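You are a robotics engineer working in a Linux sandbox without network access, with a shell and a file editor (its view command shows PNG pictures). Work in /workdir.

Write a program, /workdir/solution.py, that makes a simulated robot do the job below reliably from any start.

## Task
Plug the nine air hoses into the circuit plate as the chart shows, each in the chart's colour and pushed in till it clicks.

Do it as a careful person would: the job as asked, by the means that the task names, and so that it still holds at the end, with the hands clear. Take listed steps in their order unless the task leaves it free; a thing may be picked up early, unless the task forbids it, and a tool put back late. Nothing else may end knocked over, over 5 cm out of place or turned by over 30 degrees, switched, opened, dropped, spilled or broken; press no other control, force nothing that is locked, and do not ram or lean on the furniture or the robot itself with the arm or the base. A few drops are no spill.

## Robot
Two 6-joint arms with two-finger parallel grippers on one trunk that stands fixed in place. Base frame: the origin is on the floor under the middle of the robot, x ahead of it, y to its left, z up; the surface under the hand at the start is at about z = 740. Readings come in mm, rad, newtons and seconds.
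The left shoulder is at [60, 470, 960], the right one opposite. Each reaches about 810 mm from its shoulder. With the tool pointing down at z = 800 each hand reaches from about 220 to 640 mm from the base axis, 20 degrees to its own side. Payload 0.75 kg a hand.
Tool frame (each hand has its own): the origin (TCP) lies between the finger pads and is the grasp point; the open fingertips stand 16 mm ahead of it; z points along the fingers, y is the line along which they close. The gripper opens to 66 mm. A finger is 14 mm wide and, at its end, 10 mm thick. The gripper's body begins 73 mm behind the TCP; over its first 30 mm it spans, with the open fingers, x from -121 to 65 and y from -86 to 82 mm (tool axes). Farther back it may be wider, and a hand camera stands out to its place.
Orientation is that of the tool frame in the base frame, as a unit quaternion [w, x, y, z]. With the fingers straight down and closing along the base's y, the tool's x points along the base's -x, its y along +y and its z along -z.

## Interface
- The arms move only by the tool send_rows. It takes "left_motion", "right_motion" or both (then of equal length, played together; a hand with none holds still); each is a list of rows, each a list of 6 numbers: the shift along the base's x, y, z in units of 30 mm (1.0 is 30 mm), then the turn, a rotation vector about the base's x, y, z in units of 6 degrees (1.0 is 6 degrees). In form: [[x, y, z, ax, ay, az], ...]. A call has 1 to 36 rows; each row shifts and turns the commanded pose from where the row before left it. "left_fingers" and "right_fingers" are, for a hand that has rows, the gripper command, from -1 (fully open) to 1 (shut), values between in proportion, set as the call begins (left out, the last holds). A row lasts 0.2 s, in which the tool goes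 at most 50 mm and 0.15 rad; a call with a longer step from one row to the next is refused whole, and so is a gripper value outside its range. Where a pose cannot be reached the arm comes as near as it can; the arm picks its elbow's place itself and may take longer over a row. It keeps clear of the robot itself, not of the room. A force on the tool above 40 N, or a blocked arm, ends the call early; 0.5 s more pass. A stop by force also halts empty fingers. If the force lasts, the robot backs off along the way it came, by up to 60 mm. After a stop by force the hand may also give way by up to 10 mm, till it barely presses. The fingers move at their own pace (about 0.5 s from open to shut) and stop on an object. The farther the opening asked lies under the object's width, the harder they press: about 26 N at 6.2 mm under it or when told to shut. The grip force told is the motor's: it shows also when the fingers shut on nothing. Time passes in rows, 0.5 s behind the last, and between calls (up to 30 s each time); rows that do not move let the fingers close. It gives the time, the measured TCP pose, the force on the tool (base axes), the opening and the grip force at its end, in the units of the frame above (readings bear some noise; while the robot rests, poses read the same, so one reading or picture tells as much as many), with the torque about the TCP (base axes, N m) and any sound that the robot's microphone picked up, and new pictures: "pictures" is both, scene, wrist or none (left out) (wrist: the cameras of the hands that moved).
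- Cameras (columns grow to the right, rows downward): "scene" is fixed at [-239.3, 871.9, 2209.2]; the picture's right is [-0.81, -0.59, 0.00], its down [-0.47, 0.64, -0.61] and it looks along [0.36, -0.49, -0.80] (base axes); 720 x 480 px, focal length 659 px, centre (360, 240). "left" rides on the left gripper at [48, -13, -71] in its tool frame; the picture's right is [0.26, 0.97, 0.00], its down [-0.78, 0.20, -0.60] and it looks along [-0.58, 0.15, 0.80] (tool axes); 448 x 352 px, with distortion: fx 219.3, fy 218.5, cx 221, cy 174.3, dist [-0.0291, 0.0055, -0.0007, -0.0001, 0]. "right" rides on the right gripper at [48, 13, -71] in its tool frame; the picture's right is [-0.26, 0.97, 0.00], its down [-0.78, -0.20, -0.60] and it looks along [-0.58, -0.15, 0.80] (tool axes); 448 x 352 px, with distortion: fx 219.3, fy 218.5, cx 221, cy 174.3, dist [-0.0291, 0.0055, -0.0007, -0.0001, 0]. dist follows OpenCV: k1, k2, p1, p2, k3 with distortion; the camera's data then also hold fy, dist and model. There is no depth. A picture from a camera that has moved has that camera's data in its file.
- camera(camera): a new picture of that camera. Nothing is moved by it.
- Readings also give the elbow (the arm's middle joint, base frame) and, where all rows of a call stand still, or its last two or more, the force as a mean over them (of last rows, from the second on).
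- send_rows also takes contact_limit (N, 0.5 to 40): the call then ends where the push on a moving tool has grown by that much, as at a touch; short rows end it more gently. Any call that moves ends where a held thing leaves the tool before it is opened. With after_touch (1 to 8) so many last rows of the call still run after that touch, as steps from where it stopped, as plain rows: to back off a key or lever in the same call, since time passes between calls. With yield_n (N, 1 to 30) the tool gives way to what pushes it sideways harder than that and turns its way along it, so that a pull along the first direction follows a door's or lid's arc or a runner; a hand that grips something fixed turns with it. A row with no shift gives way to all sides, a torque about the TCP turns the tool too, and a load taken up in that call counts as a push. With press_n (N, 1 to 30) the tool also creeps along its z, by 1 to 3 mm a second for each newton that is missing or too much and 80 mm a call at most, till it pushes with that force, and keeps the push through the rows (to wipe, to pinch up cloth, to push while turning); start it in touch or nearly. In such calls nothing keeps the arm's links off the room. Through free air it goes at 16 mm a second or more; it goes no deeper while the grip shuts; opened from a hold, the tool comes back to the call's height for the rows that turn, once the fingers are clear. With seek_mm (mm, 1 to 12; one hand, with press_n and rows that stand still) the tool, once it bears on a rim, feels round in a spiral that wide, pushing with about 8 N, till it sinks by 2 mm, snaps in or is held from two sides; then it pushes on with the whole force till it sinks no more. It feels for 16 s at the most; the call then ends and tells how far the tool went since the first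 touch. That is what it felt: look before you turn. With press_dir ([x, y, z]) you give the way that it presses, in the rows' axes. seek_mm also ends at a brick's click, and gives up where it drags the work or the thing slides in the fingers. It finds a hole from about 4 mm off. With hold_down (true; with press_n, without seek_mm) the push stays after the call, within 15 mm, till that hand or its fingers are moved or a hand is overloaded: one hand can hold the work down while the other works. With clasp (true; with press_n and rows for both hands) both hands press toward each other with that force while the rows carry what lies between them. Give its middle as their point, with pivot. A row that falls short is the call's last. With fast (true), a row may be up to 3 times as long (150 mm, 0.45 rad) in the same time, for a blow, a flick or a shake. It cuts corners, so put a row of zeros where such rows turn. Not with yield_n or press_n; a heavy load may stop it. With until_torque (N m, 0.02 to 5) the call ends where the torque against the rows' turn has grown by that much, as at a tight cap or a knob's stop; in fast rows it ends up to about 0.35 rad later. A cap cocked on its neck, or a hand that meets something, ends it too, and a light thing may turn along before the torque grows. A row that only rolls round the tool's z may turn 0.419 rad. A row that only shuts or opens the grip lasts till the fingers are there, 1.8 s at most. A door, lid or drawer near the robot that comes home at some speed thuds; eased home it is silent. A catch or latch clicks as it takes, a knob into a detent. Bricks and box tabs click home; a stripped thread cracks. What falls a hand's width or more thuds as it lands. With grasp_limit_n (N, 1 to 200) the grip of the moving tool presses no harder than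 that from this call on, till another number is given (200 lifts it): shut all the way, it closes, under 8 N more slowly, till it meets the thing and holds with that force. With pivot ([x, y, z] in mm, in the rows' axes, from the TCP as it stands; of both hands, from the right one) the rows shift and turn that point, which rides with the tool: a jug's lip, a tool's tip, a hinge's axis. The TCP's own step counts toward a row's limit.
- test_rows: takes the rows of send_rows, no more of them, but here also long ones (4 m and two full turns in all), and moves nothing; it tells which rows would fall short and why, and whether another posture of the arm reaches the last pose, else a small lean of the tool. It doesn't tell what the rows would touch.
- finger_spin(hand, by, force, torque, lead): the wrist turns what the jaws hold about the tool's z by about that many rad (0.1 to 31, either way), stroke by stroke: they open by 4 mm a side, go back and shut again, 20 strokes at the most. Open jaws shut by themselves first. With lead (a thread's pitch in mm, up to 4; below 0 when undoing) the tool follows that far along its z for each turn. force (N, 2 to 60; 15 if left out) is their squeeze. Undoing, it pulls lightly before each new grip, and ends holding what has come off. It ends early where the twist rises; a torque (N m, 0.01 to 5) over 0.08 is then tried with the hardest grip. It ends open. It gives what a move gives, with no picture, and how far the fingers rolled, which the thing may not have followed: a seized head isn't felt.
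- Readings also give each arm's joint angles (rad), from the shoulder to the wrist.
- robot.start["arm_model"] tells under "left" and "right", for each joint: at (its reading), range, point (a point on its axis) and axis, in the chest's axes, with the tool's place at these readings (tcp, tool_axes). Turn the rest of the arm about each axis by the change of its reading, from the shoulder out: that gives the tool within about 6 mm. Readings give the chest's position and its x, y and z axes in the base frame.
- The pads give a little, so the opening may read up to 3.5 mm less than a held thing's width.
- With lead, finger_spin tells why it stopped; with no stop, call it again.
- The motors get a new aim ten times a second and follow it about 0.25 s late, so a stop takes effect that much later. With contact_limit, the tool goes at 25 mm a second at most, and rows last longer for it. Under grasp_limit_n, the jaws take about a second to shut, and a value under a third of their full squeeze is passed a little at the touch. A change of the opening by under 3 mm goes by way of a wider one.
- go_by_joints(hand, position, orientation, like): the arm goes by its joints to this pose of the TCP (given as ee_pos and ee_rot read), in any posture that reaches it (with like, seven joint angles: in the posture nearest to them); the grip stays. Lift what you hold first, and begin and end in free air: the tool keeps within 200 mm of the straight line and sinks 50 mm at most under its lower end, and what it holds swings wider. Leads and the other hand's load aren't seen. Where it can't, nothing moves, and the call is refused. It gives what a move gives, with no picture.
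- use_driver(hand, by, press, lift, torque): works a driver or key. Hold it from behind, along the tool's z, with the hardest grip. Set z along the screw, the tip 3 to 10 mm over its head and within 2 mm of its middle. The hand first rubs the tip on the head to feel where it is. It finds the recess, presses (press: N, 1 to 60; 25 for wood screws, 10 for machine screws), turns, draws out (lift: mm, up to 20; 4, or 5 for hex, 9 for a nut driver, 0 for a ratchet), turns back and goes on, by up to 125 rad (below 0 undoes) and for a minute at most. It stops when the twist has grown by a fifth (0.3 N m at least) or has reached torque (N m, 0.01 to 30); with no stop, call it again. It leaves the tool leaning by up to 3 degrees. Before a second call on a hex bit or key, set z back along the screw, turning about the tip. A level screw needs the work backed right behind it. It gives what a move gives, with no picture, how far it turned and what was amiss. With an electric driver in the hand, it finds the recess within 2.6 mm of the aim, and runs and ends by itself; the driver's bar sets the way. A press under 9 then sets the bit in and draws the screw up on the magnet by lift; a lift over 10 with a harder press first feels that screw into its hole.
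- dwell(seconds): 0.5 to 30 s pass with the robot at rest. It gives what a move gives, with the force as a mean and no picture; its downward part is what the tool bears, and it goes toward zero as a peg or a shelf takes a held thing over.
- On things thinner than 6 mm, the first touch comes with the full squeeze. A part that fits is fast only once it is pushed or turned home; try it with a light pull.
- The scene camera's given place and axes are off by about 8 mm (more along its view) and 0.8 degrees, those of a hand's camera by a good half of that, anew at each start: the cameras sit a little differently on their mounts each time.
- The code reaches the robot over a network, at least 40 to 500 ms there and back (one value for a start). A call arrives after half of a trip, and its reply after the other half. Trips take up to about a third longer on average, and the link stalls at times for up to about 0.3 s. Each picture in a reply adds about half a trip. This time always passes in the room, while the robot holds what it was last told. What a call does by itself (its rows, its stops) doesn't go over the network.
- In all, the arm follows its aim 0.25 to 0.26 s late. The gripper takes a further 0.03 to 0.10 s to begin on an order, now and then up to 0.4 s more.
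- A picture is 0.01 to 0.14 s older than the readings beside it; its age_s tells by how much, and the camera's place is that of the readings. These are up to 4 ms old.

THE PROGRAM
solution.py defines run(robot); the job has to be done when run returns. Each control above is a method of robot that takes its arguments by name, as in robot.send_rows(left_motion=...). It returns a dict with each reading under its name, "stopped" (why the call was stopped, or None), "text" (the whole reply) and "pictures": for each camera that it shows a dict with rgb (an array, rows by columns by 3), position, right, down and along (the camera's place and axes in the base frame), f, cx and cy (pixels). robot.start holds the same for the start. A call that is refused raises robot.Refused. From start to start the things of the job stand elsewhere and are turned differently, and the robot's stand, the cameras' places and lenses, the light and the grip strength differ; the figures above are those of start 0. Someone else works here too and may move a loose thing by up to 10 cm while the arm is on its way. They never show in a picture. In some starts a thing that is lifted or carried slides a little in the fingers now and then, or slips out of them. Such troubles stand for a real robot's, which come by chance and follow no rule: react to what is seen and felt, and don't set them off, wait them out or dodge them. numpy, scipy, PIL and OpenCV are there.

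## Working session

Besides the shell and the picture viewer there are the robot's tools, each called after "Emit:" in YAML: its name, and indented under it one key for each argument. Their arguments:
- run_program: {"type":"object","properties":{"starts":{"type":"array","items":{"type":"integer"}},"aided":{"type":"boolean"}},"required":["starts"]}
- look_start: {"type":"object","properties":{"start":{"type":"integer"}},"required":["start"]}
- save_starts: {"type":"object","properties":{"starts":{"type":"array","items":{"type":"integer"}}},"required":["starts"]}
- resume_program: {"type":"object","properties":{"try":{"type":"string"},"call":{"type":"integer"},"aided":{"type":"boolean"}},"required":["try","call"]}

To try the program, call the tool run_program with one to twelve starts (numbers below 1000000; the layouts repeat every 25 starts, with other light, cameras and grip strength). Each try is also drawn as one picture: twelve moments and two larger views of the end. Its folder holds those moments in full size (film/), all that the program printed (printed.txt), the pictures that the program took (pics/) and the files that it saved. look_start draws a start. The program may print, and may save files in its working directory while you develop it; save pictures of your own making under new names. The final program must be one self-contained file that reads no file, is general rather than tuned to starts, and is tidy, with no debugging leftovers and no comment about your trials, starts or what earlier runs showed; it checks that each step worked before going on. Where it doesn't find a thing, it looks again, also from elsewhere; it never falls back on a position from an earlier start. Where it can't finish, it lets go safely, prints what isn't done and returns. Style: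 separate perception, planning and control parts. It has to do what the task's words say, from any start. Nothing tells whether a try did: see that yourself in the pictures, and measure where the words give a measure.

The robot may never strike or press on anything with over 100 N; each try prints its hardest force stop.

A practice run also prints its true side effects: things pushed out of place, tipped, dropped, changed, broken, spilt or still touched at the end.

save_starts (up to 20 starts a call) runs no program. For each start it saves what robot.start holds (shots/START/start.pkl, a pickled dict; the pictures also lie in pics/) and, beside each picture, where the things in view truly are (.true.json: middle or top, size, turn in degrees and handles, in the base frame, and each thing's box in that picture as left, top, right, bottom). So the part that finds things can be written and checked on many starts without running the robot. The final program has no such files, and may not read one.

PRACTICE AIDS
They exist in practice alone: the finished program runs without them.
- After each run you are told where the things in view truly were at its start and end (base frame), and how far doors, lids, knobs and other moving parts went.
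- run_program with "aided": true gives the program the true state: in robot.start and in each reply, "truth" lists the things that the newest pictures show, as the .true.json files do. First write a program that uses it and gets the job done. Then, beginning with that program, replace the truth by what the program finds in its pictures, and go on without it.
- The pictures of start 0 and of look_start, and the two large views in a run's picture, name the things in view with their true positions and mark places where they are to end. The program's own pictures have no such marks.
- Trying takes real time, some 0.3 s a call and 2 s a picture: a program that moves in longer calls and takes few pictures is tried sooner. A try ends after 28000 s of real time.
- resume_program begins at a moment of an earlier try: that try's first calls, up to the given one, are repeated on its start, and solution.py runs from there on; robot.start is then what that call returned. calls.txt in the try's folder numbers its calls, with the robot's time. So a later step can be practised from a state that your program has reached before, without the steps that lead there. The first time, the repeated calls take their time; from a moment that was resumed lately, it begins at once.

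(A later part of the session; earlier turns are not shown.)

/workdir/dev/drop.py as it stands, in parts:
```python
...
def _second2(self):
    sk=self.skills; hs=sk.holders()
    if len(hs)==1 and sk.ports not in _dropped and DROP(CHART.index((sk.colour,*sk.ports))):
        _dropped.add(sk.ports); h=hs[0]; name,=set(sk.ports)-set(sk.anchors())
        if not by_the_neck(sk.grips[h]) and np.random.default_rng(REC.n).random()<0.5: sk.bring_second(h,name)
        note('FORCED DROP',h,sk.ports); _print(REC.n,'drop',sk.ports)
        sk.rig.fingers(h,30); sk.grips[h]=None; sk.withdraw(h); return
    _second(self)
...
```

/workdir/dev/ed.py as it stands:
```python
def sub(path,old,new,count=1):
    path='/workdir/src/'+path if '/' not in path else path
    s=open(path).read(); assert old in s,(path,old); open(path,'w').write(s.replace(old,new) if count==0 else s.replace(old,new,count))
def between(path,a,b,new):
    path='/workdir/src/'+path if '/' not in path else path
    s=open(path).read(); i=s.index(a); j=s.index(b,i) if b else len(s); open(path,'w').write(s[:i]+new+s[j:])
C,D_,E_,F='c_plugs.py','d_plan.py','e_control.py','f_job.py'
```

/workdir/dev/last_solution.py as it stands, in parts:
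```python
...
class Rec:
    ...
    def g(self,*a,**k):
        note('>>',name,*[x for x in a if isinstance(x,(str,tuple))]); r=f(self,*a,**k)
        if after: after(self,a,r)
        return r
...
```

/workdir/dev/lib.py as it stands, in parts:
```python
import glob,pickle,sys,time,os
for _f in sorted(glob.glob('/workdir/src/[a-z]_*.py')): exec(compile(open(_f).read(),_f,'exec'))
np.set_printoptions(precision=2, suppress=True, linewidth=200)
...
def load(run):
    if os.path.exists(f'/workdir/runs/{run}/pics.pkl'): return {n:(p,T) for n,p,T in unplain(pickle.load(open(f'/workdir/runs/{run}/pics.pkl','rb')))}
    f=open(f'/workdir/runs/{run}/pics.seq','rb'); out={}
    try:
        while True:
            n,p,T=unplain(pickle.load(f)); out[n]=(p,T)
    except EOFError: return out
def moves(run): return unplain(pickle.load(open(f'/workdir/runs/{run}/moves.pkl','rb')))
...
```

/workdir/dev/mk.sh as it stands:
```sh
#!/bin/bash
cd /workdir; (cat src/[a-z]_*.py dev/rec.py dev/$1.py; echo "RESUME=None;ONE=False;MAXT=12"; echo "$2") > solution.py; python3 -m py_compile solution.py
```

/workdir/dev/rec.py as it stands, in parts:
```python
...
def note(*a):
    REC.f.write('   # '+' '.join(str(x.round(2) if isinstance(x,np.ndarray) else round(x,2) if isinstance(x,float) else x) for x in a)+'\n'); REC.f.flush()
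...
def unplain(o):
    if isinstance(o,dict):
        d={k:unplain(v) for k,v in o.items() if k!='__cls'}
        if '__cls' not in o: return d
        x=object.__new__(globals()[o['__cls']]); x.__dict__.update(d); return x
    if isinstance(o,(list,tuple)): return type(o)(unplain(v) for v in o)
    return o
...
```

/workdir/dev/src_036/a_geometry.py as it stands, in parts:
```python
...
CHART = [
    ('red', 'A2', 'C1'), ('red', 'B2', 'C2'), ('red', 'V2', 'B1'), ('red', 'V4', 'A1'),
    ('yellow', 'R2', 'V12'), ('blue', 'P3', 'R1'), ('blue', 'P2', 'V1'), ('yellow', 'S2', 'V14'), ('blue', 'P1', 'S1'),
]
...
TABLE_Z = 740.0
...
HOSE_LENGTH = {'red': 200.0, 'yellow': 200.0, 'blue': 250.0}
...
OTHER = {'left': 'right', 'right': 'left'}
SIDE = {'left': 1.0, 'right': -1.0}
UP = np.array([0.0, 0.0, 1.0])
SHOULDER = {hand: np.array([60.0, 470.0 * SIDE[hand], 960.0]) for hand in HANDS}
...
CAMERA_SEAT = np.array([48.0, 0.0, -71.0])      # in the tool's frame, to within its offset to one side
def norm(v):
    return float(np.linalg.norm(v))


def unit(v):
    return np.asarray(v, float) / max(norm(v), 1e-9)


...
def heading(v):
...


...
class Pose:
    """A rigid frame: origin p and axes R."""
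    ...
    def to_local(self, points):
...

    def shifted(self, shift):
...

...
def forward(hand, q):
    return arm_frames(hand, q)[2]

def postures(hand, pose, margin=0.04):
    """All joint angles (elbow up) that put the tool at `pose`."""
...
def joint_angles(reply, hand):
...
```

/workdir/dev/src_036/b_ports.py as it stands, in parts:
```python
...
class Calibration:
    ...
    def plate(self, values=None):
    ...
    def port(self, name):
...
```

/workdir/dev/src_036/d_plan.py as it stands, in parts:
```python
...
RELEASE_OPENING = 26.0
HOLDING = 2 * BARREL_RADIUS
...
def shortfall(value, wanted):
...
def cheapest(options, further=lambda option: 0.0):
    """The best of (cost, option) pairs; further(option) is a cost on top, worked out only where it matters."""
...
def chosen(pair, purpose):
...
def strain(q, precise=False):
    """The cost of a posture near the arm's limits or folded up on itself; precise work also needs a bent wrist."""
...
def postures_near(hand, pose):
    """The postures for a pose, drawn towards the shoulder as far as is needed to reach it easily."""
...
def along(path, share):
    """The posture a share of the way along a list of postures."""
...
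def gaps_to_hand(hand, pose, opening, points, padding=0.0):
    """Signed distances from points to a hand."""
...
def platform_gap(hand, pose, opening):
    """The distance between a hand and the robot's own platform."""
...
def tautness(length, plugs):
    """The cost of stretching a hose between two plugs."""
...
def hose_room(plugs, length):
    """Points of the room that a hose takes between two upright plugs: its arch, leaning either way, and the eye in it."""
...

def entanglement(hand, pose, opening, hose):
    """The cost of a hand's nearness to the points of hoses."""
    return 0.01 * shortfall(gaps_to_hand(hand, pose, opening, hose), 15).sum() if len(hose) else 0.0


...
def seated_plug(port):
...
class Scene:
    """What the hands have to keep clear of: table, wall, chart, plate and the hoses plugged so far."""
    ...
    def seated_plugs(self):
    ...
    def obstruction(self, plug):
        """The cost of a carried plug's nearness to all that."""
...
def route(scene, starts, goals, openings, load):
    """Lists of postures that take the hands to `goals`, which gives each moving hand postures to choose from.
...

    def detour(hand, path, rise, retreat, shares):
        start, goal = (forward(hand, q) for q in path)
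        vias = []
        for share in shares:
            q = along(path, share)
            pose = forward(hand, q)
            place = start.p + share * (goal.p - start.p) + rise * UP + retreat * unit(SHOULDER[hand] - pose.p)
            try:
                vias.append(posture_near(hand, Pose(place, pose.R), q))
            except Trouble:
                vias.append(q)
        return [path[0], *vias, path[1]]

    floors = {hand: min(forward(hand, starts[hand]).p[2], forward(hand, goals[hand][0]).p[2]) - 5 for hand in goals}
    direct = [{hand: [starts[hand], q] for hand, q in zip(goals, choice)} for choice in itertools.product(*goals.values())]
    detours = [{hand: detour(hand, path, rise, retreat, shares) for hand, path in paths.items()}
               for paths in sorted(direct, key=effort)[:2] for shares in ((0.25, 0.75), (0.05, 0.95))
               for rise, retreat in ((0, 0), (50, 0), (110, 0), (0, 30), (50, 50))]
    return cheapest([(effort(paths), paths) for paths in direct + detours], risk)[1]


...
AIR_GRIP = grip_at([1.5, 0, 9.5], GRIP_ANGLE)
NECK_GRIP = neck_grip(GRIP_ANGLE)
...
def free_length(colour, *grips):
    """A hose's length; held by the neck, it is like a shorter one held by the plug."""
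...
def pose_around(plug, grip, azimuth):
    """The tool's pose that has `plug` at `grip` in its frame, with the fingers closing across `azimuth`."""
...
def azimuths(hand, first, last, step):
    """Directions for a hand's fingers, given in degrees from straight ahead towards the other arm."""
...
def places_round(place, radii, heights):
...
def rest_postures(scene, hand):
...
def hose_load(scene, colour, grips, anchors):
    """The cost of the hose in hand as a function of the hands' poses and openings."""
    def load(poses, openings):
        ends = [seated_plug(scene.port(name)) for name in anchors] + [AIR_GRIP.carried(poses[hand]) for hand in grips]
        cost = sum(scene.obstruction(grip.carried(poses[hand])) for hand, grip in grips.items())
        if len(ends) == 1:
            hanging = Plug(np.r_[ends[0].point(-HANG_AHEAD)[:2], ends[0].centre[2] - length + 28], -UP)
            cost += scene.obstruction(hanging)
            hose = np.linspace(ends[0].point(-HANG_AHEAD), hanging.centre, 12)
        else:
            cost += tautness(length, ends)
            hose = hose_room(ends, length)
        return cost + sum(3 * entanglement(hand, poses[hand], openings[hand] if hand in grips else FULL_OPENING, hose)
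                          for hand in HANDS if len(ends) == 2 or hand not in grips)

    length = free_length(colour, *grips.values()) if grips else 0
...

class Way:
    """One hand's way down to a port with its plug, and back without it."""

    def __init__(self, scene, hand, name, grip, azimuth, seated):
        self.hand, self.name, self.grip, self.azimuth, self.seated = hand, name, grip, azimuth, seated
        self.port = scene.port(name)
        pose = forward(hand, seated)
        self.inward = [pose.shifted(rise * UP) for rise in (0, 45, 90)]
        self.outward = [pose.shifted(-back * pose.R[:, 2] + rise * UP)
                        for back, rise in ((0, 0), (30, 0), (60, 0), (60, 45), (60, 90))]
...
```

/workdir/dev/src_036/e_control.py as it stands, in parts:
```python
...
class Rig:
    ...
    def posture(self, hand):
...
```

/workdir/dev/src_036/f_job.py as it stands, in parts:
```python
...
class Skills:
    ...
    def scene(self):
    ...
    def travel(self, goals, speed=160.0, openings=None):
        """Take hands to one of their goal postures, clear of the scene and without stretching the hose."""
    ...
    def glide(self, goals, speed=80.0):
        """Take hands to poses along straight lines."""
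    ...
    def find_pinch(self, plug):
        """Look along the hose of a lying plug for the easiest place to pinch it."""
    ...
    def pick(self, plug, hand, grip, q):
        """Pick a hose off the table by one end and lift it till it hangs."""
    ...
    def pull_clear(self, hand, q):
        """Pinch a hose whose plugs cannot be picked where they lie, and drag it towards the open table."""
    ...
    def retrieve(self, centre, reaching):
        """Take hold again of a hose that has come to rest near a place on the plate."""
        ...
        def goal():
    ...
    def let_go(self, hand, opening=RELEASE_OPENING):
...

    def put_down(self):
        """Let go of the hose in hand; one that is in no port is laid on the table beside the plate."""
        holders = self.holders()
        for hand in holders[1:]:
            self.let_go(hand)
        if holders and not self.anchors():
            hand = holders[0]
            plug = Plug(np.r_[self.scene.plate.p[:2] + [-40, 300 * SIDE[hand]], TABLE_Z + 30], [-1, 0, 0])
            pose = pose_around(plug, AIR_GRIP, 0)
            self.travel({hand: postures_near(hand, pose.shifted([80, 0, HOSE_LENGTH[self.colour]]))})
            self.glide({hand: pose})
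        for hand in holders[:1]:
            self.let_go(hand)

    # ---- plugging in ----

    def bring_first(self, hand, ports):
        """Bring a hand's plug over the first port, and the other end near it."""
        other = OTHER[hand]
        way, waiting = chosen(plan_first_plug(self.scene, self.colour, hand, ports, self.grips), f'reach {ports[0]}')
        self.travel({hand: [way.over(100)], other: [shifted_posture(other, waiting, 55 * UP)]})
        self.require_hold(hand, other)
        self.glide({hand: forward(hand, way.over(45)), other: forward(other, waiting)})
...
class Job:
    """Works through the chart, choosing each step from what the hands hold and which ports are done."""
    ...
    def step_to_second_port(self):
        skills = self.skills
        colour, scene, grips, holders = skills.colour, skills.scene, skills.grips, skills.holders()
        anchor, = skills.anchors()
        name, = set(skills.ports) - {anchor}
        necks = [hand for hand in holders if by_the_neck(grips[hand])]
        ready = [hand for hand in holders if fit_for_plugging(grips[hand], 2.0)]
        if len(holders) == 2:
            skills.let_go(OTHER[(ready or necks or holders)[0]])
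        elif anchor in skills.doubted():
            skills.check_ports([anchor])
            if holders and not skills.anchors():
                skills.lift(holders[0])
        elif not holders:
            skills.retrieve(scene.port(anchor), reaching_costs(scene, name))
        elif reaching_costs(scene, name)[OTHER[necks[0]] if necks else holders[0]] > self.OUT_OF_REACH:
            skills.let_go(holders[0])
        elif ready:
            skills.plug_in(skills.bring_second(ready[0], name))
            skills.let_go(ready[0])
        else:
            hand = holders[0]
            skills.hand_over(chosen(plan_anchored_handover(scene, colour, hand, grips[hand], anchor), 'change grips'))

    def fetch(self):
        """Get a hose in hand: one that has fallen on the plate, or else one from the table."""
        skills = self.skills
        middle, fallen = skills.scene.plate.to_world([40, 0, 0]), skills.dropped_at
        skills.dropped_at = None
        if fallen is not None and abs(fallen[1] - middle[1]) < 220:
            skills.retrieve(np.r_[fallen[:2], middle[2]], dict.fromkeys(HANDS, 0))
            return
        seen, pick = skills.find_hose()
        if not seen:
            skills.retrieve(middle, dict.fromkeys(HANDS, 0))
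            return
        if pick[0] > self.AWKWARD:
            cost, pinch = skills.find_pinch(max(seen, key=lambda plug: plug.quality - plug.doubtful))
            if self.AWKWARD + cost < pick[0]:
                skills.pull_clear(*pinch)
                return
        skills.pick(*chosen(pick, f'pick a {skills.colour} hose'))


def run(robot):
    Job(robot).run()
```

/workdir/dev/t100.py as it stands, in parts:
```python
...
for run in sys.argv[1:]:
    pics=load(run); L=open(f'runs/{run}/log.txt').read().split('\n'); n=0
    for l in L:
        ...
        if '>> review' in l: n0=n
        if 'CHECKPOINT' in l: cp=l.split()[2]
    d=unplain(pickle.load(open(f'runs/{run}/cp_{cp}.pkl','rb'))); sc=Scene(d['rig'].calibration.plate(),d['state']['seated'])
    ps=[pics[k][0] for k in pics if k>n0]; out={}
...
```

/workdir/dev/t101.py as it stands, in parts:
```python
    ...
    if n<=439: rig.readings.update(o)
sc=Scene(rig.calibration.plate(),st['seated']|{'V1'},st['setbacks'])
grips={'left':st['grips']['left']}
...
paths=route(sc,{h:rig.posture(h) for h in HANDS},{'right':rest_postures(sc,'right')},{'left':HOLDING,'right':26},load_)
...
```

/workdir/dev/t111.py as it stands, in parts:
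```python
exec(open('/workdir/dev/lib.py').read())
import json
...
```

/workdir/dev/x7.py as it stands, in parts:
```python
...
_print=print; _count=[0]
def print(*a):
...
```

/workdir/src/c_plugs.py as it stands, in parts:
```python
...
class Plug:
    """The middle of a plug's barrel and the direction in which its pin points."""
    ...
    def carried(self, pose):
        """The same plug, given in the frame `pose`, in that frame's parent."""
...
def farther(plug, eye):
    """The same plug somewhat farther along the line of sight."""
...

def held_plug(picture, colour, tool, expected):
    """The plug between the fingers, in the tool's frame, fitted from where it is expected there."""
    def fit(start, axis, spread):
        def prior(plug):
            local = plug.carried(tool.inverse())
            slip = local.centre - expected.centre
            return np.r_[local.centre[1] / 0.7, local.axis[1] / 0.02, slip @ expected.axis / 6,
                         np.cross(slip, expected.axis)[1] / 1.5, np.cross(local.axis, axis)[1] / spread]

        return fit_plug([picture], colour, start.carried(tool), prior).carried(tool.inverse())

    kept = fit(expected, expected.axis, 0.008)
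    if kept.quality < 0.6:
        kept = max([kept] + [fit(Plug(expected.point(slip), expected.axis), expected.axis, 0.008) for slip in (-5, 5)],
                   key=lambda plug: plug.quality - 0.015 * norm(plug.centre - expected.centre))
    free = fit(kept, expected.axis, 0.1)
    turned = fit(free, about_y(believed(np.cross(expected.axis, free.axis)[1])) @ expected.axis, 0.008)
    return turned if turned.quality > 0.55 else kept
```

```bash
cd /workdir && export OMP_NUM_THREADS=1; python3 - <<'E'
exec(open('/workdir/dev/ed.py').read())
sub(C,'def held_plug(picture, colour, tool, expected):','def fit_held(picture, colour, tool, expected):')
sub(C,'''    return turned if turned.quality > 0.55 else kept
''','''    return turned if turned.quality > 0.55 else kept


def held_plug(picture, colour, tool, expected):
    """The plug between the fingers, in the tool's frame; where it fits poorly, their very tips may have caught it."""
    plug = fit_held(picture, colour, tool, expected)
    if plug.quality < 0.55:
        beyond = fit_held(picture, colour, tool, farther(expected, CAMERA_SEAT))
        if beyond.quality > plug.quality + 0.12:
            return beyond
    return plug
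''')
sub(D_,'''def entanglement(hand, pose, opening, hose):
    """The cost of a hand's nearness to the points of hoses."""
    return 0.01 * shortfall(gaps_to_hand(hand, pose, opening, hose), 15).sum() if len(hose) else 0.0
''','''def entanglement(hand, pose, opening, hose, margin=15):
    """The cost of a hand's nearness to the points of hoses."""
    return 0.01 * shortfall(gaps_to_hand(hand, pose, opening, hose), margin).sum() if len(hose) else 0.0
''')
sub(D_,'''            hose = hose_room(ends, length)
        return cost + sum(3 *''','''            hose = hose_room(ends, length)
            cost += sum(0.1 * entanglement(hand, poses[hand], openings[hand], hose, 50)     # a slack hose bulges
                        for hand in HANDS if hand not in grips)
        return cost + sum(3 *''')
sub(D_,'def detour(hand, path, rise, retreat, shares):','def detour(hand, path, rise, retreat, back, shares):')
sub(D_,'''            place = start.p + share * (goal.p - start.p) + rise * UP + retreat * unit(SHOULDER[hand] - pose.p)
''','''            place = (start.p + share * (goal.p - start.p) + rise * UP
                     + retreat * unit(SHOULDER[hand] - pose.p) - back * pose.R[:, 2])
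''')
sub(D_,'''detour(hand, path, rise, retreat, shares) for hand''','''detour(hand, path, *swerve, shares) for hand''')
sub(D_,'''for rise, retreat in ((0, 0), (50, 0), (110, 0), (0, 30), (50, 50))]''','''for swerve in ((0, 0, 0), (50, 0, 0), (110, 0, 0), (0, 30, 0), (50, 50, 0), (0, 0, 50))]''')
sub(D_,'''class Way:
''','''def plan_release(scene, colour, hand, grip, name):
    """The posture in which to let go of a hose that is in the port `name`: it falls on outwards, best into the open."""
    seated, options = seated_plug(scene.port(name)), []
    for place in places_round(seated.centre, (90,), (60, 85, 110)):
        held, landing = Plug(place, -UP), seated.centre + 1.5 * (place - seated.centre) * [1, 1, 0]
        ahead = scene.plate.to_local(landing)[0]
        cost = (tautness(free_length(colour, grip), [seated, held]) + 0.02 * (shortfall(ahead, -30) + shortfall(140, ahead))
                + 0.002 * sum(shortfall(norm(landing - plug.centre), 80) for plug in scene.seated_plugs()))
        for azimuth in azimuths(hand, 10, 110, 20):
            pose = pose_around(held, AIR_GRIP, azimuth)
            crowding = scene.crowding(hand, pose, RELEASE_OPENING) + scene.obstruction(grip.carried(pose))
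            options += [(cost + crowding + strain(q), q) for q in postures(hand, pose)]
    return cheapest(options)


class Way:
''')
between(F,'    def put_down(self):','    # ---- plugging in','''    def put_down(self):
        """Let go of the hose in hand where it can be taken again; one that is in no port is laid beside the plate."""
        holders, anchors = self.holders(), self.anchors()
        for hand in holders[1:]:
            self.let_go(hand)
        for hand in holders[:1]:
            if not anchors:
                plug = Plug(np.r_[self.scene.plate.p[:2] + [-40, 300 * SIDE[hand]], TABLE_Z + 30], [-1, 0, 0])
                pose = pose_around(plug, AIR_GRIP, 0)
                self.travel({hand: postures_near(hand, pose.shifted([80, 0, HOSE_LENGTH[self.colour]]))})
                self.glide({hand: pose})
            elif len(anchors) == 1:
                release = plan_release(self.scene, self.colour, hand, self.grips[hand], anchors[0])
                self.travel({hand: [chosen(release, 'put the hose down')]}, 90.0)
            self.let_go(hand)

''')
sub(F,'''> self.OUT_OF_REACH:
            skills.let_go(holders[0])''','''> self.OUT_OF_REACH:
            skills.put_down()''')
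between(F,'''        if not seen:
            skills.retrieve(middle''','\n\ndef run(robot)','''        if seen and pick[0] > self.AWKWARD:
            cost, pinch = skills.find_pinch(max(seen, key=lambda plug: plug.quality - plug.doubtful))
            if self.AWKWARD + cost < pick[0]:
                skills.pull_clear(*pinch)
                return
        if pick[1]:
            skills.pick(*pick[1])
        else:
            skills.retrieve(middle, dict.fromkeys(HANDS, 0))
''')
E
python3 dev/t101.py | tail -13; python3 dev/t111.py | grep -E '=>|^58|^59' | cut -c1-100
cat > dev/t113.py <<'E'
import sys
old=len(sys.argv)>1
src=open('/workdir/dev/lib.py').read()
exec(src.replace('/workdir/src/','/workdir/dev/src_036/') if old else src)
import re
for run in sorted(glob.glob('runs/03[47]_*')):
    run=run[5:]; L=open(f'runs/{run}/log.txt').read().split('\n'); M=moves(run); cp=None; n=0; out=[]
    for i,l in enumerate(L):
        m=re.match(r'(\d+) ',l)
        if m: n=int(m[1])
        if 'CHECKPOINT' in l: cp=l.split()[2]; new=None
        if 'SEATED' in l: new=l.split()[2]
        if '>> let_go' in l and cp:
            hand=l.split()[-1]; d=unplain(pickle.load(open(f'runs/{run}/cp_{cp}.pkl','rb'))); rig,st=d['rig'],d['state']; other=OTHER[hand]
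            seated=st['seated']|({new} if new else set()); anch=[p for p in st['ports'] if p in seated]
            if len(anch)!=1 or not st['grips'][other]: continue
            for k,h,c,o,_ in M:
                if k<=n+2: rig.readings.update(o)
            sc=Scene(rig.calibration.plate(),seated,st['setbacks']); grips={other:st['grips'][other]}
            t=time.time(); paths=route(sc,{h:rig.posture(h) for h in HANDS},{hand:rest_postures(sc,hand)},{other:HOLDING,hand:26},hose_load(sc,st['colour'],grips,anch)); t=time.time()-t
            hose=hose_room([seated_plug(sc.port(anch[0])),AIR_GRIP.carried(rig.pose(other))],free_length(st['colour'],grips[other]))
            Ts=[forward(hand,along(paths[hand],s)) for s in np.linspace(0,1,41)]; g=[gaps_to_hand(hand,T,26,hose).min() for T in Ts]
            cr=max(sc.crowding(hand,T,26) for T in Ts[1:]); q=np.array([along(paths[hand],s) for s in np.linspace(0,1,41)])
            out.append(f"{anch[0]}{hand[0]}:{g[0]:.0f}>{min(g):.0f}"+(f'c{cr:.0f}' if cr>1 else '')+(f'e{q[:,2].max():.1f}' if q[:,2].max()>2.55 else '')+'*'*(len(paths[hand])>2))
    print(run[4:],*out)
E
python3 dev/t113.py old > /tmp/a.txt & python3 dev/t113.py > /tmp/b.txt; wait; paste -d'\n' /tmp/a.txt /tmp/b.txt | cut -c1-230 | head -20
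```

```text
0.0 [304. -48. 846.] [ 0.79 -0.27 -0.55] tips [323. -35. 838.] [311. -69. 837.] 50.0
0.05 [299. -48. 852.] [ 0.79 -0.28 -0.55] tips [317. -35. 843.] [305. -69. 843.] 51.0
0.1 [294. -47. 858.] [ 0.78 -0.28 -0.56] tips [312. -35. 849.] [300. -69. 849.] 52.0
0.15 [288. -47. 864.] [ 0.77 -0.29 -0.56] tips [307. -35. 854.] [294. -68. 855.] 55.0
0.2 [283. -47. 869.] [ 0.77 -0.29 -0.57] tips [301. -35. 860.] [289. -68. 861.] 59.0
0.25 [277. -47. 875.] [ 0.76 -0.3  -0.57] tips [296. -35. 865.] [283. -68. 867.] 62.0
0.3 [272. -47. 881.] [ 0.76 -0.3  -0.58] tips [290. -35. 871.] [278. -68. 872.] 65.0
0.35 [280. -60. 896.] [ 0.71 -0.33 -0.62] tips [298. -49. 884.] [285. -82. 888.] 50.0
0.4 [ 310. -103.  929.] [ 0.59 -0.38 -0.71] tips [325. -93. 913.] [ 313. -126.  921.] 30.0
0.45 [ 330. -148.  959.] [ 0.46 -0.38 -0.8 ] tips [ 342. -137.  941.] [ 333. -171.  952.] 39.0
0.5 [ 341. -192.  988.] [ 0.35 -0.33 -0.87] tips [ 350. -181.  969.] [ 344. -215.  980.] 68.0
0.55 [ 343. -235. 1015.] [ 0.27 -0.25 -0.93] tips [ 348. -221.  995.] [ 347. -256. 1005.] 113.0
0.6 [ 338. -273. 1040.] [ 0.21 -0.15 -0.97] tips [ 340. -258. 1021.] [ 343. -293. 1027.] 160.0
585 [-8.1  1.7 22. ] ax[0.81 0.02 0.59] q0.52 ang 54.1 |[-9.3  2.1 24. ] ax[0.81 0.02 0.58] q0.69 an
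591 [-2.4  0.8 11.1] ax[ 0.81 -0.02  0.59] q0.48 ang 53.8 |[-9.5  2.3 25.9] ax[0.81 0.   0.59] q0.56
572 => [ 215.4 -107.2  889.1] ax[ 0.52 -0.31 -0.79] q0.69 ang 146.5
574 => [ 244.9 -118.6  880.1] ax[-0.04 -0.15 -0.99] q0.94 ang -177.7
577 => [ 242.8 -117.6  878.9] ax[-0.07 -0.14 -0.99] q0.85 ang -175.8
579 => [ 243.4 -118.3  878.8] ax[-0.08 -0.13 -0.99] q0.77 ang -175.3
582 prev [ 243. -118.  879.] [ 242.  -117.8  878.9] ax[-0.16 -0.11 -0.98] q0.79 ang -170.7
582 blob [ 240. -118.  879.] [ 231.5 -116.2  879.2] ax[-0.23 -0.17 -0.96] q0.50 ang -166.3
582 => [ 242.5 -118.   878.7] ax[-0.12 -0.11 -0.99] q0.79 ang -173.3
start100 C1l:36>33 C2r:41>41 B1r:50>45* A1l:34>13 V12l:45>44* V12r:74>67 V12l:38>38 P3l:42>42* V1r:46>22* V14l:35>28 P1l:41>41* P1r:31>31
start100 C1l:36>36* C2r:41>41 B1r:50>45* A1l:34>34* V12l:45>44* V12r:74>67 V12l:38>38 P3l:42>42* V1r:46>39* V14l:35>35* P1l:41>41* P1r:31>31
start101 C1l:37>34 C2r:43>43 B1r:44>37 A1l:34>10 R2r:35>19e2.6* P3l:44>44* V1r:39>21* V14l:39>38 P1l:43>43c7* P1r:40>40
start101 C1l:37>37* C2r:43>43 B1r:44>37 A1l:34>34* R2r:35>34e2.6* P3l:44>44* V1r:39>36* V14l:39>38 P1l:43>43c7* P1r:40>40
start103 C1l:38>33 C2r:44>43 B1r:40>38* A1l:36>16 R2r:39>36* P3l:45>45* V1r:39>21* V14l:39>39* P1l:34>19 P1r:31>31
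start103 C1l:38>38* C2r:44>43 B1r:40>38* A1l:36>36* R2r:39>37* P3l:45>45* V1r:39>38* V14l:39>39* P1l:34>34* P1r:31>31
start104 C1l:37>37 C2r:41>40 B1r:39>34 V4r:42>29* R2r:37>36* R2l:48>48* R1r:36>15e2.6* V1l:43>15 V14l:36>36* P1r:20>6*
start104 C1l:37>37 C2r:41>40 B1r:39>39* V4r:42>36* R2r:37>37* R2l:48>48* R1r:36>35e2.6* V1l:43>41* V14l:36>35c1 P1r:20>6*
start105 C1l:38>34 C2r:44>42 B1r:43>38 A1l:36>15 R2r:45>40 P3l:42>42* V1r:41>28* V14l:34>33 P1l:41>41c2* P1r:31>31
start105 C1l:38>38* C2r:44>42 B1r:43>38 A1l:36>36* R2r:45>43* P3l:42>42* V1r:41>29* V14l:34>33 P1l:41>41c2* P1r:31>31
start106 C1l:41>34 C2r:40>39 B1r:48>45* A1l:36>17 R2r:37>23e2.6* P3l:39>39* V1r:41>21* V14l:39>36 P1l:35>35* P1r:31>31
start106 C1l:41>41* C2r:40>39 B1r:48>45* A1l:36>36* R2r:37>37e2.7* P3l:39>39* V1r:41>38* V14l:39>39* P1l:35>35* P1r:31>31
start107 C1l:37>37 C2r:39>37 B1r:43>35 A1l:36>36* R2r:39>22e2.6* R2l:42>42 R1r:47>30* V1l:45>28 V14l:39>39* P1r:20>6*
start107 C1l:37>37 C2r:39>39* B1r:43>35 A1l:36>36* R2r:39>36e2.7* R2l:42>42 R1r:47>41* V1l:45>28 V14l:39>39* P1r:20>6*
start108 C1l:34>34 C2r:38>38 C2l:31>31 V2r:39>35 V2l:44>44* V4r:31>26* V12r:33>20* V12l:40>40 P3l:44>44 V1l:36>32 V14l:33>29 P1r:33>23*
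start108 C1l:34>34* C2r:38>38 C2l:31>31* V2r:39>39* V2l:44>44* V4r:31>31* V12r:33>33* V12l:40>40 P3l:44>44 V1l:36>32 V14l:33>33* P1r:33>33*
start109 C1l:36>34 C2r:38>37 B1r:36>35 V4r:41>27* R2r:42>13 R1r:42>36 V1l:37>17 V14l:43>39 P1r:35>22* P1l:85>74 P1r:39>37
start109 C1l:36>36* C2r:38>37 B1r:36>35 V4r:41>41* R2r:42>42e2.6* R1r:42>39* V1l:37>37* V14l:43>43* P1r:35>35* P1l:85>74 P1r:39>37
start111 C1l:43>42 C2r:42>42 B1r:40>36 A1l:35>18 R2r:39>36 P3l:40>40* V1r:42>22* V14l:40>40* P1l:45>45* P1r:34>34
start111 C1l:43>43* C2r:42>42 B1r:40>40* A1l:35>35* R2r:39>38* P3l:40>40* V1r:42>37* V14l:40>39 P1l:45>45* P1r:34>34
```

```bash
cd /workdir && export OMP_NUM_THREADS=1; grep -h -o "the right upper arm leant.*" runs/023_start57/log.txt | head -2 | cut -c1-300; python3 - <<'E'
s=open('dev/t113.py').read()
s=s[:s.index('            out.append(')]+'''            Q.append((q[:,1].min(),q[:,2].min(),q[:,2].max(),np.abs(q[:,4]).min(),max(strain(x) for x in q),min(platform_gap(hand,T,26) for T in Ts),min(T.p[0] for T in Ts),min(g),t))
Q=np.array(Q); Q[np.isinf(Q)]=999; print(len(Q)); print(np.percentile(Q,[0,2,10,50,90,98,100],axis=0))
'''
open('dev/t114.py','w').write(s.replace('import re','import re; Q=[]'))
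E
python3 dev/t114.py old > /tmp/a.txt & python3 dev/t114.py > /tmp/b.txt; wait; cat /tmp/a.txt /tmp/b.txt
cat > dev/t115.py <<'E'
exec(open('/workdir/dev/lib.py').read())
for o in ((360,-68),(456,-117)):
    plate=Pose([*o,792.5],np.eye(3)); done=set()
    for c,*ports in CHART:
        s=''
        for a in ports:
            sc=Scene(plate,done|{a})
            for h in HANDS:
                for g in (AIR_GRIP,NECK_GRIP):
                    cost,q=plan_release(sc,c,h,g,a); d=forward(h,q).p-sc.port(a) if q is not None else np.zeros(3)
                    s+=f' {a}{h[0]}{"n" if g is NECK_GRIP else "b"} {np.degrees(heading(d)):4.0f} z{d[2]:3.0f} c{cost:<4.0f}'
        print(s); done|=set(ports)
E
python3 dev/t115.py
```

```text
the right upper arm leant on something, up to 53 N': '', 'hardest press of base, trunk or arm so far': '50 N'}
the right upper arm leant on something, up to 12 N': '', 'hardest press of base, trunk or arm so far': '50 N'}
166
[[ -0.49   0.73   1.68   0.     0.01  11.51 189.09   5.67   0.04]
 [ -0.39   0.82   1.68   0.     0.04  18.17 250.87  12.58   0.05]
 [ -0.31   1.18   1.72   0.     0.15  30.09 270.81  17.28   0.06]
 [ -0.29   1.57   2.     0.4    0.34 107.78 332.06  35.53   0.16]
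 [  0.     2.     2.35   1.25   0.45 999.   422.98  43.49   0.53]
 [  0.     2.01   2.62   1.25   6.19 999.   433.3   46.88   0.59]
 [  0.     2.01   2.66   1.26  10.42 999.   433.3   74.23   0.62]]
166
[[ -0.51   0.73   1.68   0.     0.01  11.18 189.09   5.67   0.04]
 [ -0.41   0.82   1.68   0.     0.04  18.07 250.87  28.52   0.05]
 [ -0.39   1.18   1.72   0.01   0.17  28.94 269.29  32.06   0.06]
 [ -0.29   1.57   2.     0.4    0.35 102.5  331.79  37.87   0.25]
 [ -0.     2.     2.36   1.25   0.45 599.52 416.53  43.49   0.66]
 [  0.     2.01   2.65   1.25   9.51 999.   433.3   46.88   0.74]
 [  0.     2.01   2.71   1.26  17.86 999.   433.3   74.23   0.8 ]]
 A2lb  -93 z 80 c0    A2ln  149 z 80 c1    A2rb  -93 z130 c0    A2rn  123 z 80 c2    C1lb  122 z 80 c0    C1ln  122 z 80 c2    C1rb -121 z130 c0    C1rn  154 z 80 c2   
 B2lb  -93 z130 c0    B2ln  -93 z105 c95   B2rb -149 z 80 c0    B2rn -149 z105 c95   C2lb -124 z130 c0    C2ln -124 z105 c95   C2rb -177 z 80 c0    C2rn -177 z105 c95  
 V2lb -123 z130 c0    V2ln -123 z105 c95   V2rb -121 z 80 c0    V2rn -121 z105 c95   B1lb -154 z130 c0    B1ln -154 z105 c95   B1rb  154 z 80 c0    B1rn  154 z105 c95  
 V4lb  121 z 80 c0    V4ln  121 z105 c95   V4rb -121 z 80 c0    V4rn -121 z105 c95   A1lb  149 z 80 c0    A1ln  149 z105 c95   A1rb -149 z 80 c0    A1rn  124 z105 c95  
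 R2lb  119 z130 c0    R2ln  119 z105 c95   R2rb  -64 z 80 c0    R2rn  -89 z 80 c2    V12lb   89 z130 c2    V12ln   94 z105 c97   V12rb  -64 z 80 c0    V12rn  -64 z105 c95  
 P3lb   63 z 80 c1    P3ln   64 z130 c1    P3rb   61 z105 c1    P3rn   61 z105 c1    R1lb  122 z130 c9    R1ln  122 z130 c4    R1rb  -64 z 80 c0    R1rn  -64 z 80 c0   
 P2lb   64 z 80 c0    P2ln   64 z105 c0    P2rb   61 z 80 c0    P2rn   63 z130 c0    V1lb   93 z 80 c0    V1ln   93 z105 c0    V1rb   93 z 80 c0    V1rn   88 z130 c0   
 S2lb   93 z 80 c0    S2ln   93 z 80 c1    S2rb   92 z130 c0    S2rn   92 z 80 c2    V14lb   93 z 80 c0    V14ln   93 z105 c95   V14rb   93 z130 c0    V14rn   94 z105 c95  
 P1lb   34 z130 c10   P1ln   64 z130 c12   P1rb   -4 z130 c11   P1rn  -64 z130 c12   S1lb   64 z 80 c0    S1ln   64 z105 c0    S1rb   59 z130 c0    S1rn   59 z130 c0   
 A2lb -124 z130 c0    A2ln   94 z 80 c2    A2rb -149 z130 c0    A2rn  124 z 80 c1    C1lb -124 z130 c0    C1ln  122 z 80 c2    C1rb  154 z130 c0    C1rn  154 z 80 c1   
 B2lb  149 z130 c0    B2ln  149 z105 c95   B2rb -122 z 80 c0    B2rn -122 z105 c95   C2lb -154 z130 c0    C2ln -154 z105 c95   C2rb -122 z130 c0    C2rn -146 z105 c95  
 V2lb   93 z130 c0    V2ln   93 z105 c95   V2rb  -94 z 80 c0    V2rn  -94 z105 c95   B1lb  121 z130 c0    B1ln  121 z105 c95   B1rb -150 z 80 c0    B1rn -150 z105 c95  
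 V4lb  121 z130 c0    V4ln  121 z105 c95   V4rb  124 z 80 c0    V4rn  124 z105 c95   A1lb -154 z130 c0    A1ln -154 z105 c95   A1rb  124 z130 c0    A1rn  124 z105 c95  
 R2lb  121 z130 c0    R2ln  121 z105 c95   R2rb  -94 z 80 c0    R2rn  -94 z 80 c2    V12lb   93 z130 c1    V12ln   94 z105 c97   V12rb  -94 z 80 c0    V12rn  -94 z105 c95  
 P3lb   64 z130 c1    P3ln   64 z130 c1    P3rb   61 z105 c1    P3rn   61 z105 c1    R1lb    0 z  0 cinf  R1ln    0 z  0 cinf  R1rb  -94 z 80 c0    R1rn  -94 z 80 c0   
 P2lb   64 z130 c0    P2ln   64 z130 c0    P2rb   61 z 80 c0    P2rn   61 z105 c0    V1lb   93 z130 c0    V1ln   93 z130 c0    V1rb   93 z 80 c0    V1rn   93 z105 c0   
 S2lb   93 z 80 c0    S2ln   93 z 80 c2    S2rb   61 z130 c0    S2rn   93 z 80 c2    V14lb   93 z 80 c0    V14ln   89 z105 c95   V14rb   93 z130 c0    V14rn   94 z105 c95  
 P1lb   34 z130 c10   P1ln   64 z130 c12   P1rb   -4 z130 c11   P1rn  -64 z130 c12   S1lb   64 z 80 c0    S1ln   64 z105 c0    S1rb   61 z130 c0    S1rn   61 z130 c0   
```

```bash
cd /workdir && export OMP_NUM_THREADS=1; cat > dev/tmp.py <<'E'
exec(open('/workdir/dev/lib.py').read())
for n,h,c,o,k in moves('023_start57'):
    if 432<=n<=437 and h=='right': print(n,o['right_ee_pos'],joint_angles(o,h),o['right_elbow'])
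Q=[]
for run in glob.glob('runs/03[1457]_*'):
    try: M=moves(run[5:])
    except: continue
    Q+=[(*joint_angles(o,h),o[h+'_elbow'][0]) for n,h,c,o,k in M]
Q=np.array(Q); print(np.percentile(Q,[0,.1,1,99,99.9,100],axis=0))
E
python3 dev/tmp.py; grep -l leant runs/0[23]*/log.txt; grep -h -B8 -m1 leant runs/023_start57/log.txt | cut -c1-170
```

```text
434 [204.8, -248.6, 916.5] [ 1.1  -0.55  2.93  0.65 -0.24 -0.53] [11.2, -564.8, 1248.3]
435 [186.0, -290.1, 917.1] [ 1.13 -0.85  2.96  2.38 -0.28 -2.28] [-19.6, -638.2, 1201.1]
436 [202.5, -246.4, 917.8] [ 1.13 -0.55  2.92  0.73 -0.25 -0.58] [12.4, -567.3, 1246.4]
[[ -0.3   -0.54   0.22  -3.    -1.77  -3.09 -39.  ]
 [ -0.22  -0.34   0.45  -2.89  -1.3   -3.06  19.52]
 [ -0.09  -0.31   0.68  -1.89  -0.81  -2.62  28.1 ]
 [  1.4    1.06   2.46   1.94   1.86   2.33 331.94]
 [  1.65   1.17   2.62   2.74   1.97   2.91 345.7 ]
 [  1.78   1.25   2.69   3.04   2.19   3.06 353.8 ]]
runs/023_start57/log.txt
runs/035_start121/log.txt
runs/035_start137/log.txt
430 send_rows t=942.7 left n=12 p=[248.8, -171.2, 891.9] F=[1.2, -1.1, 3.6] w=2.5   
431 send_rows t=947.1 right n=15 p=[205.1, -248.2, 917.4] F=[2.2, 0.6, 1.3] w=66.2 {'right_fingers': -1.0}  
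432 camera {'camera': 'right'}
   # hanging [ 240.7 -183.8  860.1] ax[ 0.26  0.51 -0.82] q0.71 ang 162.1
   # TROUBLE Setback: the right arm cannot reach [ 216. -222.  862.]
   # >> regroup
433 dwell t=951.1  {'seconds': 1.0}  
434 send_rows t=953.0 right n=3 p=[204.8, -248.6, 916.5] F=[0.6, 0.0, 0.9] w=66.2 {'right_fingers': -1.0}  
435 send_rows t=956.7 right n=13 p=[186.0, -290.1, 917.1] F=[-0.3, -0.2, 1.0] w=66.2  stopped in row 13 (right hand): the force on the tool passed its limit at 40 N (the 
```

```bash
cd /workdir && export OMP_NUM_THREADS=1; python3 - <<'E'
exec(open('/workdir/dev/ed.py').read())
sub(D_,'''    for place in places_round(seated.centre, (90,), (60, 85, 110)):
        held, landing = Plug(place, -UP), seated.centre + 1.5 * (place - seated.centre) * [1, 1, 0]
        ahead = scene.plate.to_local(landing)[0]
        cost = (tautness(free_length(colour, grip), [seated, held]) + 0.02 * (shortfall(ahead, -30) + shortfall(140, ahead))
''','''    length = free_length(colour, grip)
    for place in places_round(seated.centre, (0.42 * length,), (60, 80, 100)):
        held, landing = Plug(place, -UP), seated.centre + 135 * unit((place - seated.centre) * [1, 1, 0])
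        ahead = scene.plate.to_local(landing)[0]
        cost = (tautness(length, [seated, held]) + 0.02 * (shortfall(ahead, -30) + shortfall(140, ahead))
''')
E
python3 dev/t115.py | head -9
cat > dev/x11.py <<'E'
E
cat dev/x7.py > dev/x11.py; cat >> dev/x11.py <<'E'

_second=Job.step_to_second_port; _dropped=set()
def _second2(self):
    sk=self.skills; hs=sk.holders()
    if len(hs)==1 and sk.ports not in _dropped and CHART.index((sk.colour,*sk.ports))>=5:
        _dropped.add(sk.ports); note('FORCED DROP',hs[0],sk.ports); _print(REC.n,'drop',sk.ports)
        sk.put_down(); return
    _second(self)
Job.step_to_second_port=_second2
E
dev/mk.sh x11 "MAXT=10"
```

```text
 A2lb -154 z 80 c0    A2ln -156 z100 c0    A2rb  124 z120 c0    A2rn   94 z100 c0    C1lb  122 z 80 c0    C1ln  123 z 80 c0    C1rb -121 z120 c0    C1rn -121 z100 c0   
 B2lb  -93 z120 c0    B2ln  -94 z100 c0    B2rb -149 z 80 c0    B2rn -176 z100 c0    C2lb -124 z120 c0    C2ln -126 z100 c0    C2rb -177 z 80 c0    C2rn -176 z100 c0   
 V2lb -124 z120 c0    V2ln  -61 z100 c0    V2rb -121 z 80 c0    V2rn -121 z100 c0    B1lb -155 z120 c0    B1ln -156 z100 c0    B1rb  154 z 80 c0    B1rn  156 z100 c0   
 V4lb  121 z 80 c0    V4ln  121 z100 c0    V4rb -121 z 80 c0    V4rn  126 z100 c0    A1lb  149 z 80 c0    A1ln  148 z100 c0    A1rb  124 z120 c0    A1rn  126 z100 c0   
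 R2lb  119 z120 c0    R2ln  121 z100 c0    R2rb  -65 z 80 c0    R2rn  -66 z100 c0    V12lb  -92 z120 c1    V12ln  -92 z100 c0    V12rb  -65 z 80 c0    V12rn  -94 z100 c0   
 P3lb   63 z 80 c1    P3ln   64 z120 c1    P3rb   61 z 80 c1    P3rn   61 z100 c1    R1lb  122 z 80 c5    R1ln  119 z120 c5    R1rb  -64 z 80 c0    R1rn  -64 z 80 c0   
 P2lb   63 z 80 c0    P2ln   64 z100 c0    P2rb   59 z 80 c0    P2rn   59 z100 c0    V1lb   92 z 80 c0    V1ln   93 z100 c0    V1rb   94 z120 c0    V1rn   94 z120 c0   
 S2lb   93 z 80 c0    S2ln   94 z100 c0    S2rb   92 z120 c0    S2rn   92 z100 c0    V14lb   93 z 80 c0    V14ln   94 z100 c0    V14rb   95 z120 c0    V14rn   96 z100 c5   
 P1lb   63 z120 c12   P1ln   64 z120 c11   P1rb   62 z120 c16   P1rn   64 z120 c11   S1lb   63 z 80 c0    S1ln   64 z100 c0    S1rb   59 z120 c0    S1rn   59 z120 c0   
```

Emit:
run_program:
  starts: [153,137,121]
  aided: true

```text
start 153: the program ran to its end; ended at 1835 s after 876 calls; force stops 0; side effects: none; picture: runs/038_start153/film.png
truly, at the start (base frame, mm): air hose middle [447.0, 370.0, 743.0]; hose plug middle [303.0, 374.0, 747.0], turned -98.0 degrees; hose plug middle [592.0, 373.0, 747.0], turned -90.0 degrees; air hose middle [526.0, 347.0, 744.0]; hose plug middle [405.0, 425.0, 747.0], turned -128.0 degrees; hose plug middle [658.0, 288.0, 747.0], turned -113.0 degrees; air hose middle [383.0, 311.0, 743.0]; hose plug middle [239.0, 290.0, 747.0], turned -81.0 degrees; hose plug middle [527.0, 326.0, 747.0], turned -87.0 degrees; air hose middle [404.0, 225.0, 743.0]; hose plug middle [284.0, 223.0, 747.0], turned -89.0 degrees; hose plug middle [524.0, 228.0, 747.0], turned -89.0 degrees; air hose middle [385.0, 174.0, 743.0]; hose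 plug middle [265.0, 179.0, 747.0], turned -92.0 degrees; hose plug middle [505.0, 170.0, 747.0], turned -92.0 degrees; air hose middle [354.0, -348.0, 744.0]
truly, at the end (base frame, mm): air hose middle [342.0, -46.0, 854.0]; hose plug middle [361.0, -69.0, 805.0], turned -124.0 degrees; hose plug middle [293.0, -70.0, 805.0], turned 130.0 degrees; air hose middle [365.0, -184.0, 836.0]; hose plug middle [399.0, -241.0, 805.0], turned -135.0 degrees; hose plug middle [294.0, -113.0, 805.0], turned 35.0 degrees; air hose middle [306.0, 19.0, 879.0]; hose plug middle [293.0, 64.0, 805.0], turned -174.0 degrees; hose plug middle [293.0, -27.0, 806.0], turned 11.0 degrees; air hose middle [398.0, -170.0, 869.0]; hose plug middle [374.0, -134.0, 805.0], turned -117.0 degrees; hose plug middle [398.0, -198.0, 805.0], turned 144.0 degrees; air hose middle [365.0, 25.0, 866.0]; hose plug middle [374.0, -7.0, 806.0], turned -141.0 degrees; hose plug middle [339.0, 62.0, 806.0], turned 124.0 degrees; air hose middle [495.0, -37.0, 871.0]
337 drop ('P3', 'R1')
444 drop ('P2', 'V1')
519 Setback: the plug has shifted in the fingers
555 drop ('S2', 'V14')
586 Setback: a move has failed: the way is out of reach
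597 Setback: a move has failed: the way is out of reach
607 Setback: a move has failed: the way is out of reach
617 Setback: a move has failed: the way is out of reach
768 drop ('P1', 'S1')
797 Setback: the fingers have missed the plug
874 All nine hoses are plugged in.

start 137: the program ran to its end; ended at 1290 s after 700 calls; force stops 0; side effects: air blue2 hose is still touched; picture: runs/038_start137/film.png
truly, at the start (base frame, mm): air hose middle [442.0, 385.0, 743.0]; hose plug middle [297.0, 372.0, 747.0], turned -85.0 degrees; hose plug middle [587.0, 398.0, 747.0], turned -85.0 degrees; air hose middle [530.0, 338.0, 743.0]; hose plug middle [388.0, 306.0, 747.0], turned -81.0 degrees; hose plug middle [670.0, 376.0, 747.0], turned -75.0 degrees; air hose middle [445.0, 298.0, 743.0]; hose plug middle [300.0, 290.0, 747.0], turned -87.0 degrees; hose plug middle [590.0, 305.0, 747.0], turned -87.0 degrees; air hose middle [465.0, 251.0, 743.0]; hose plug middle [345.0, 242.0, 747.0], turned -86.0 degrees; hose plug middle [584.0, 260.0, 747.0], turned -86.0 degrees; air hose middle [353.0, 185.0, 743.0]; hose plug middle [233.0, 194.0, 747.0], turned -94.0 degrees; hose plug middle [473.0, 176.0, 747.0], turned -94.0 degrees; air hose middle [490.0, -382.0, 744.0]
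truly, at the end (base frame, mm): air hose middle [442.0, 385.0, 743.0]; hose plug middle [297.0, 372.0, 747.0], turned -85.0 degrees; hose plug middle [587.0, 398.0, 747.0], turned -85.0 degrees; air hose middle [358.0, -67.0, 830.0]; hose plug middle [459.0, -32.0, 767.0], turned 108.0 degrees; hose plug middle [293.0, -112.0, 805.0], turned 3.0 degrees; air hose middle [444.0, 298.0, 743.0]; hose plug middle [299.0, 290.0, 747.0], turned -87.0 degrees; hose plug middle [589.0, 306.0, 747.0], turned -87.0 degrees; air hose middle [396.0, -167.0, 871.0]; hose plug middle [374.0, -134.0, 805.0], turned -115.0 degrees; hose plug middle [400.0, -198.0, 806.0], turned -141.0 degrees; air hose middle [353.0, 185.0, 743.0]; hose plug middle [233.0, 194.0, 747.0], turned -94.0 degrees; hose plug middle [473.0, 176.0, 747.0], turned -94.0 degrees; air hose middle [498.0, -31.0, 871.0]
87 Setback: a move has failed: stopped in row 9 (right hand): the held thing left t
337 Setback: a move has failed: stopped in row 8 (left hand): the held thing left th
365 Setback: the fingers have missed the plug
394 drop ('P3', 'R1')
440 Setback: the fingers have missed the plug
479 Setback: no way found to take the loose blue hose
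515 Setback: no way found to take the loose blue hose
551 Setback: no way found to take the loose blue hose
587 Setback: no way found to take the loose blue hose
623 Setback: no way found to take the loose blue hose
659 Setback: no way found to take the loose blue hose
700 Setback: the fingers have missed the plug

start 121: the program ran to its end; ended at 1578 s after 775 calls; force stops 1, the hardest at 52 N; side effects: air blue1 hose is still touched; picture: runs/038_start121/film.png
truly, at the start (base frame, mm): air hose middle [487.0, 278.0, 744.0]; hose plug middle [357.0, 343.0, 747.0], turned -117.0 degrees; hose plug middle [622.0, 225.0, 747.0], turned -107.0 degrees; air hose middle [378.0, 328.0, 743.0]; hose plug middle [233.0, 344.0, 747.0], turned -96.0 degrees; hose plug middle [522.0, 312.0, 747.0], turned -96.0 degrees; air hose middle [401.0, 279.0, 745.0]; hose plug middle [256.0, 281.0, 747.0], turned -91.0 degrees; hose plug middle [547.0, 279.0, 748.0], turned -90.0 degrees; air hose middle [502.0, 267.0, 743.0]; hose plug middle [387.0, 238.0, 747.0], turned -80.0 degrees; hose plug middle [617.0, 299.0, 747.0], turned -81.0 degrees; air hose middle [403.0, 183.0, 743.0]; hose plug middle [283.0, 177.0, 747.0], turned -87.0 degrees; hose plug middle [523.0, 190.0, 747.0], turned -87.0 degrees; air hose middle [498.0, -366.0, 743.0]
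truly, at the end (base frame, mm): air hose middle [332.0, -63.0, 839.0]; hose plug middle [293.0, -112.0, 805.0], turned -144.0 degrees; hose plug middle [408.0, -74.0, 787.0], turned 39.0 degrees; air hose middle [378.0, 328.0, 743.0]; hose plug middle [233.0, 344.0, 747.0], turned -97.0 degrees; hose plug middle [522.0, 312.0, 747.0], turned -96.0 degrees; air hose middle [403.0, 256.0, 746.0]; hose plug middle [258.0, 266.0, 747.0], turned 85.0 degrees; hose plug middle [547.0, 236.0, 747.0], turned 82.0 degrees; air hose middle [397.0, -173.0, 870.0]; hose plug middle [374.0, -134.0, 805.0], turned -115.0 degrees; hose plug middle [400.0, -199.0, 806.0], turned -117.0 degrees; air hose middle [403.0, 183.0, 743.0]; hose plug middle [283.0, 177.0, 747.0], turned -87.0 degrees; hose plug middle [523.0, 190.0, 747.0], turned -87.0 degrees; air hose middle [496.0, -38.0, 871.0]
338 drop ('P3', 'R1')
377 Setback: the fingers have missed the plug
422 Setback: the fingers have missed the plug
462 Setback: no way found to take the loose blue hose
503 Setback: the fingers have missed the plug
543 Setback: no way found to take the loose blue hose
579 Setback: no way found to take the loose blue hose
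615 Setback: no way found to take the loose blue hose
651 Setback: no way found to take the loose blue hose
694 Setback: the fingers have missed the plug
734 Setback: no way found to take the loose blue hose
775 Setback: the fingers have missed the plug
```

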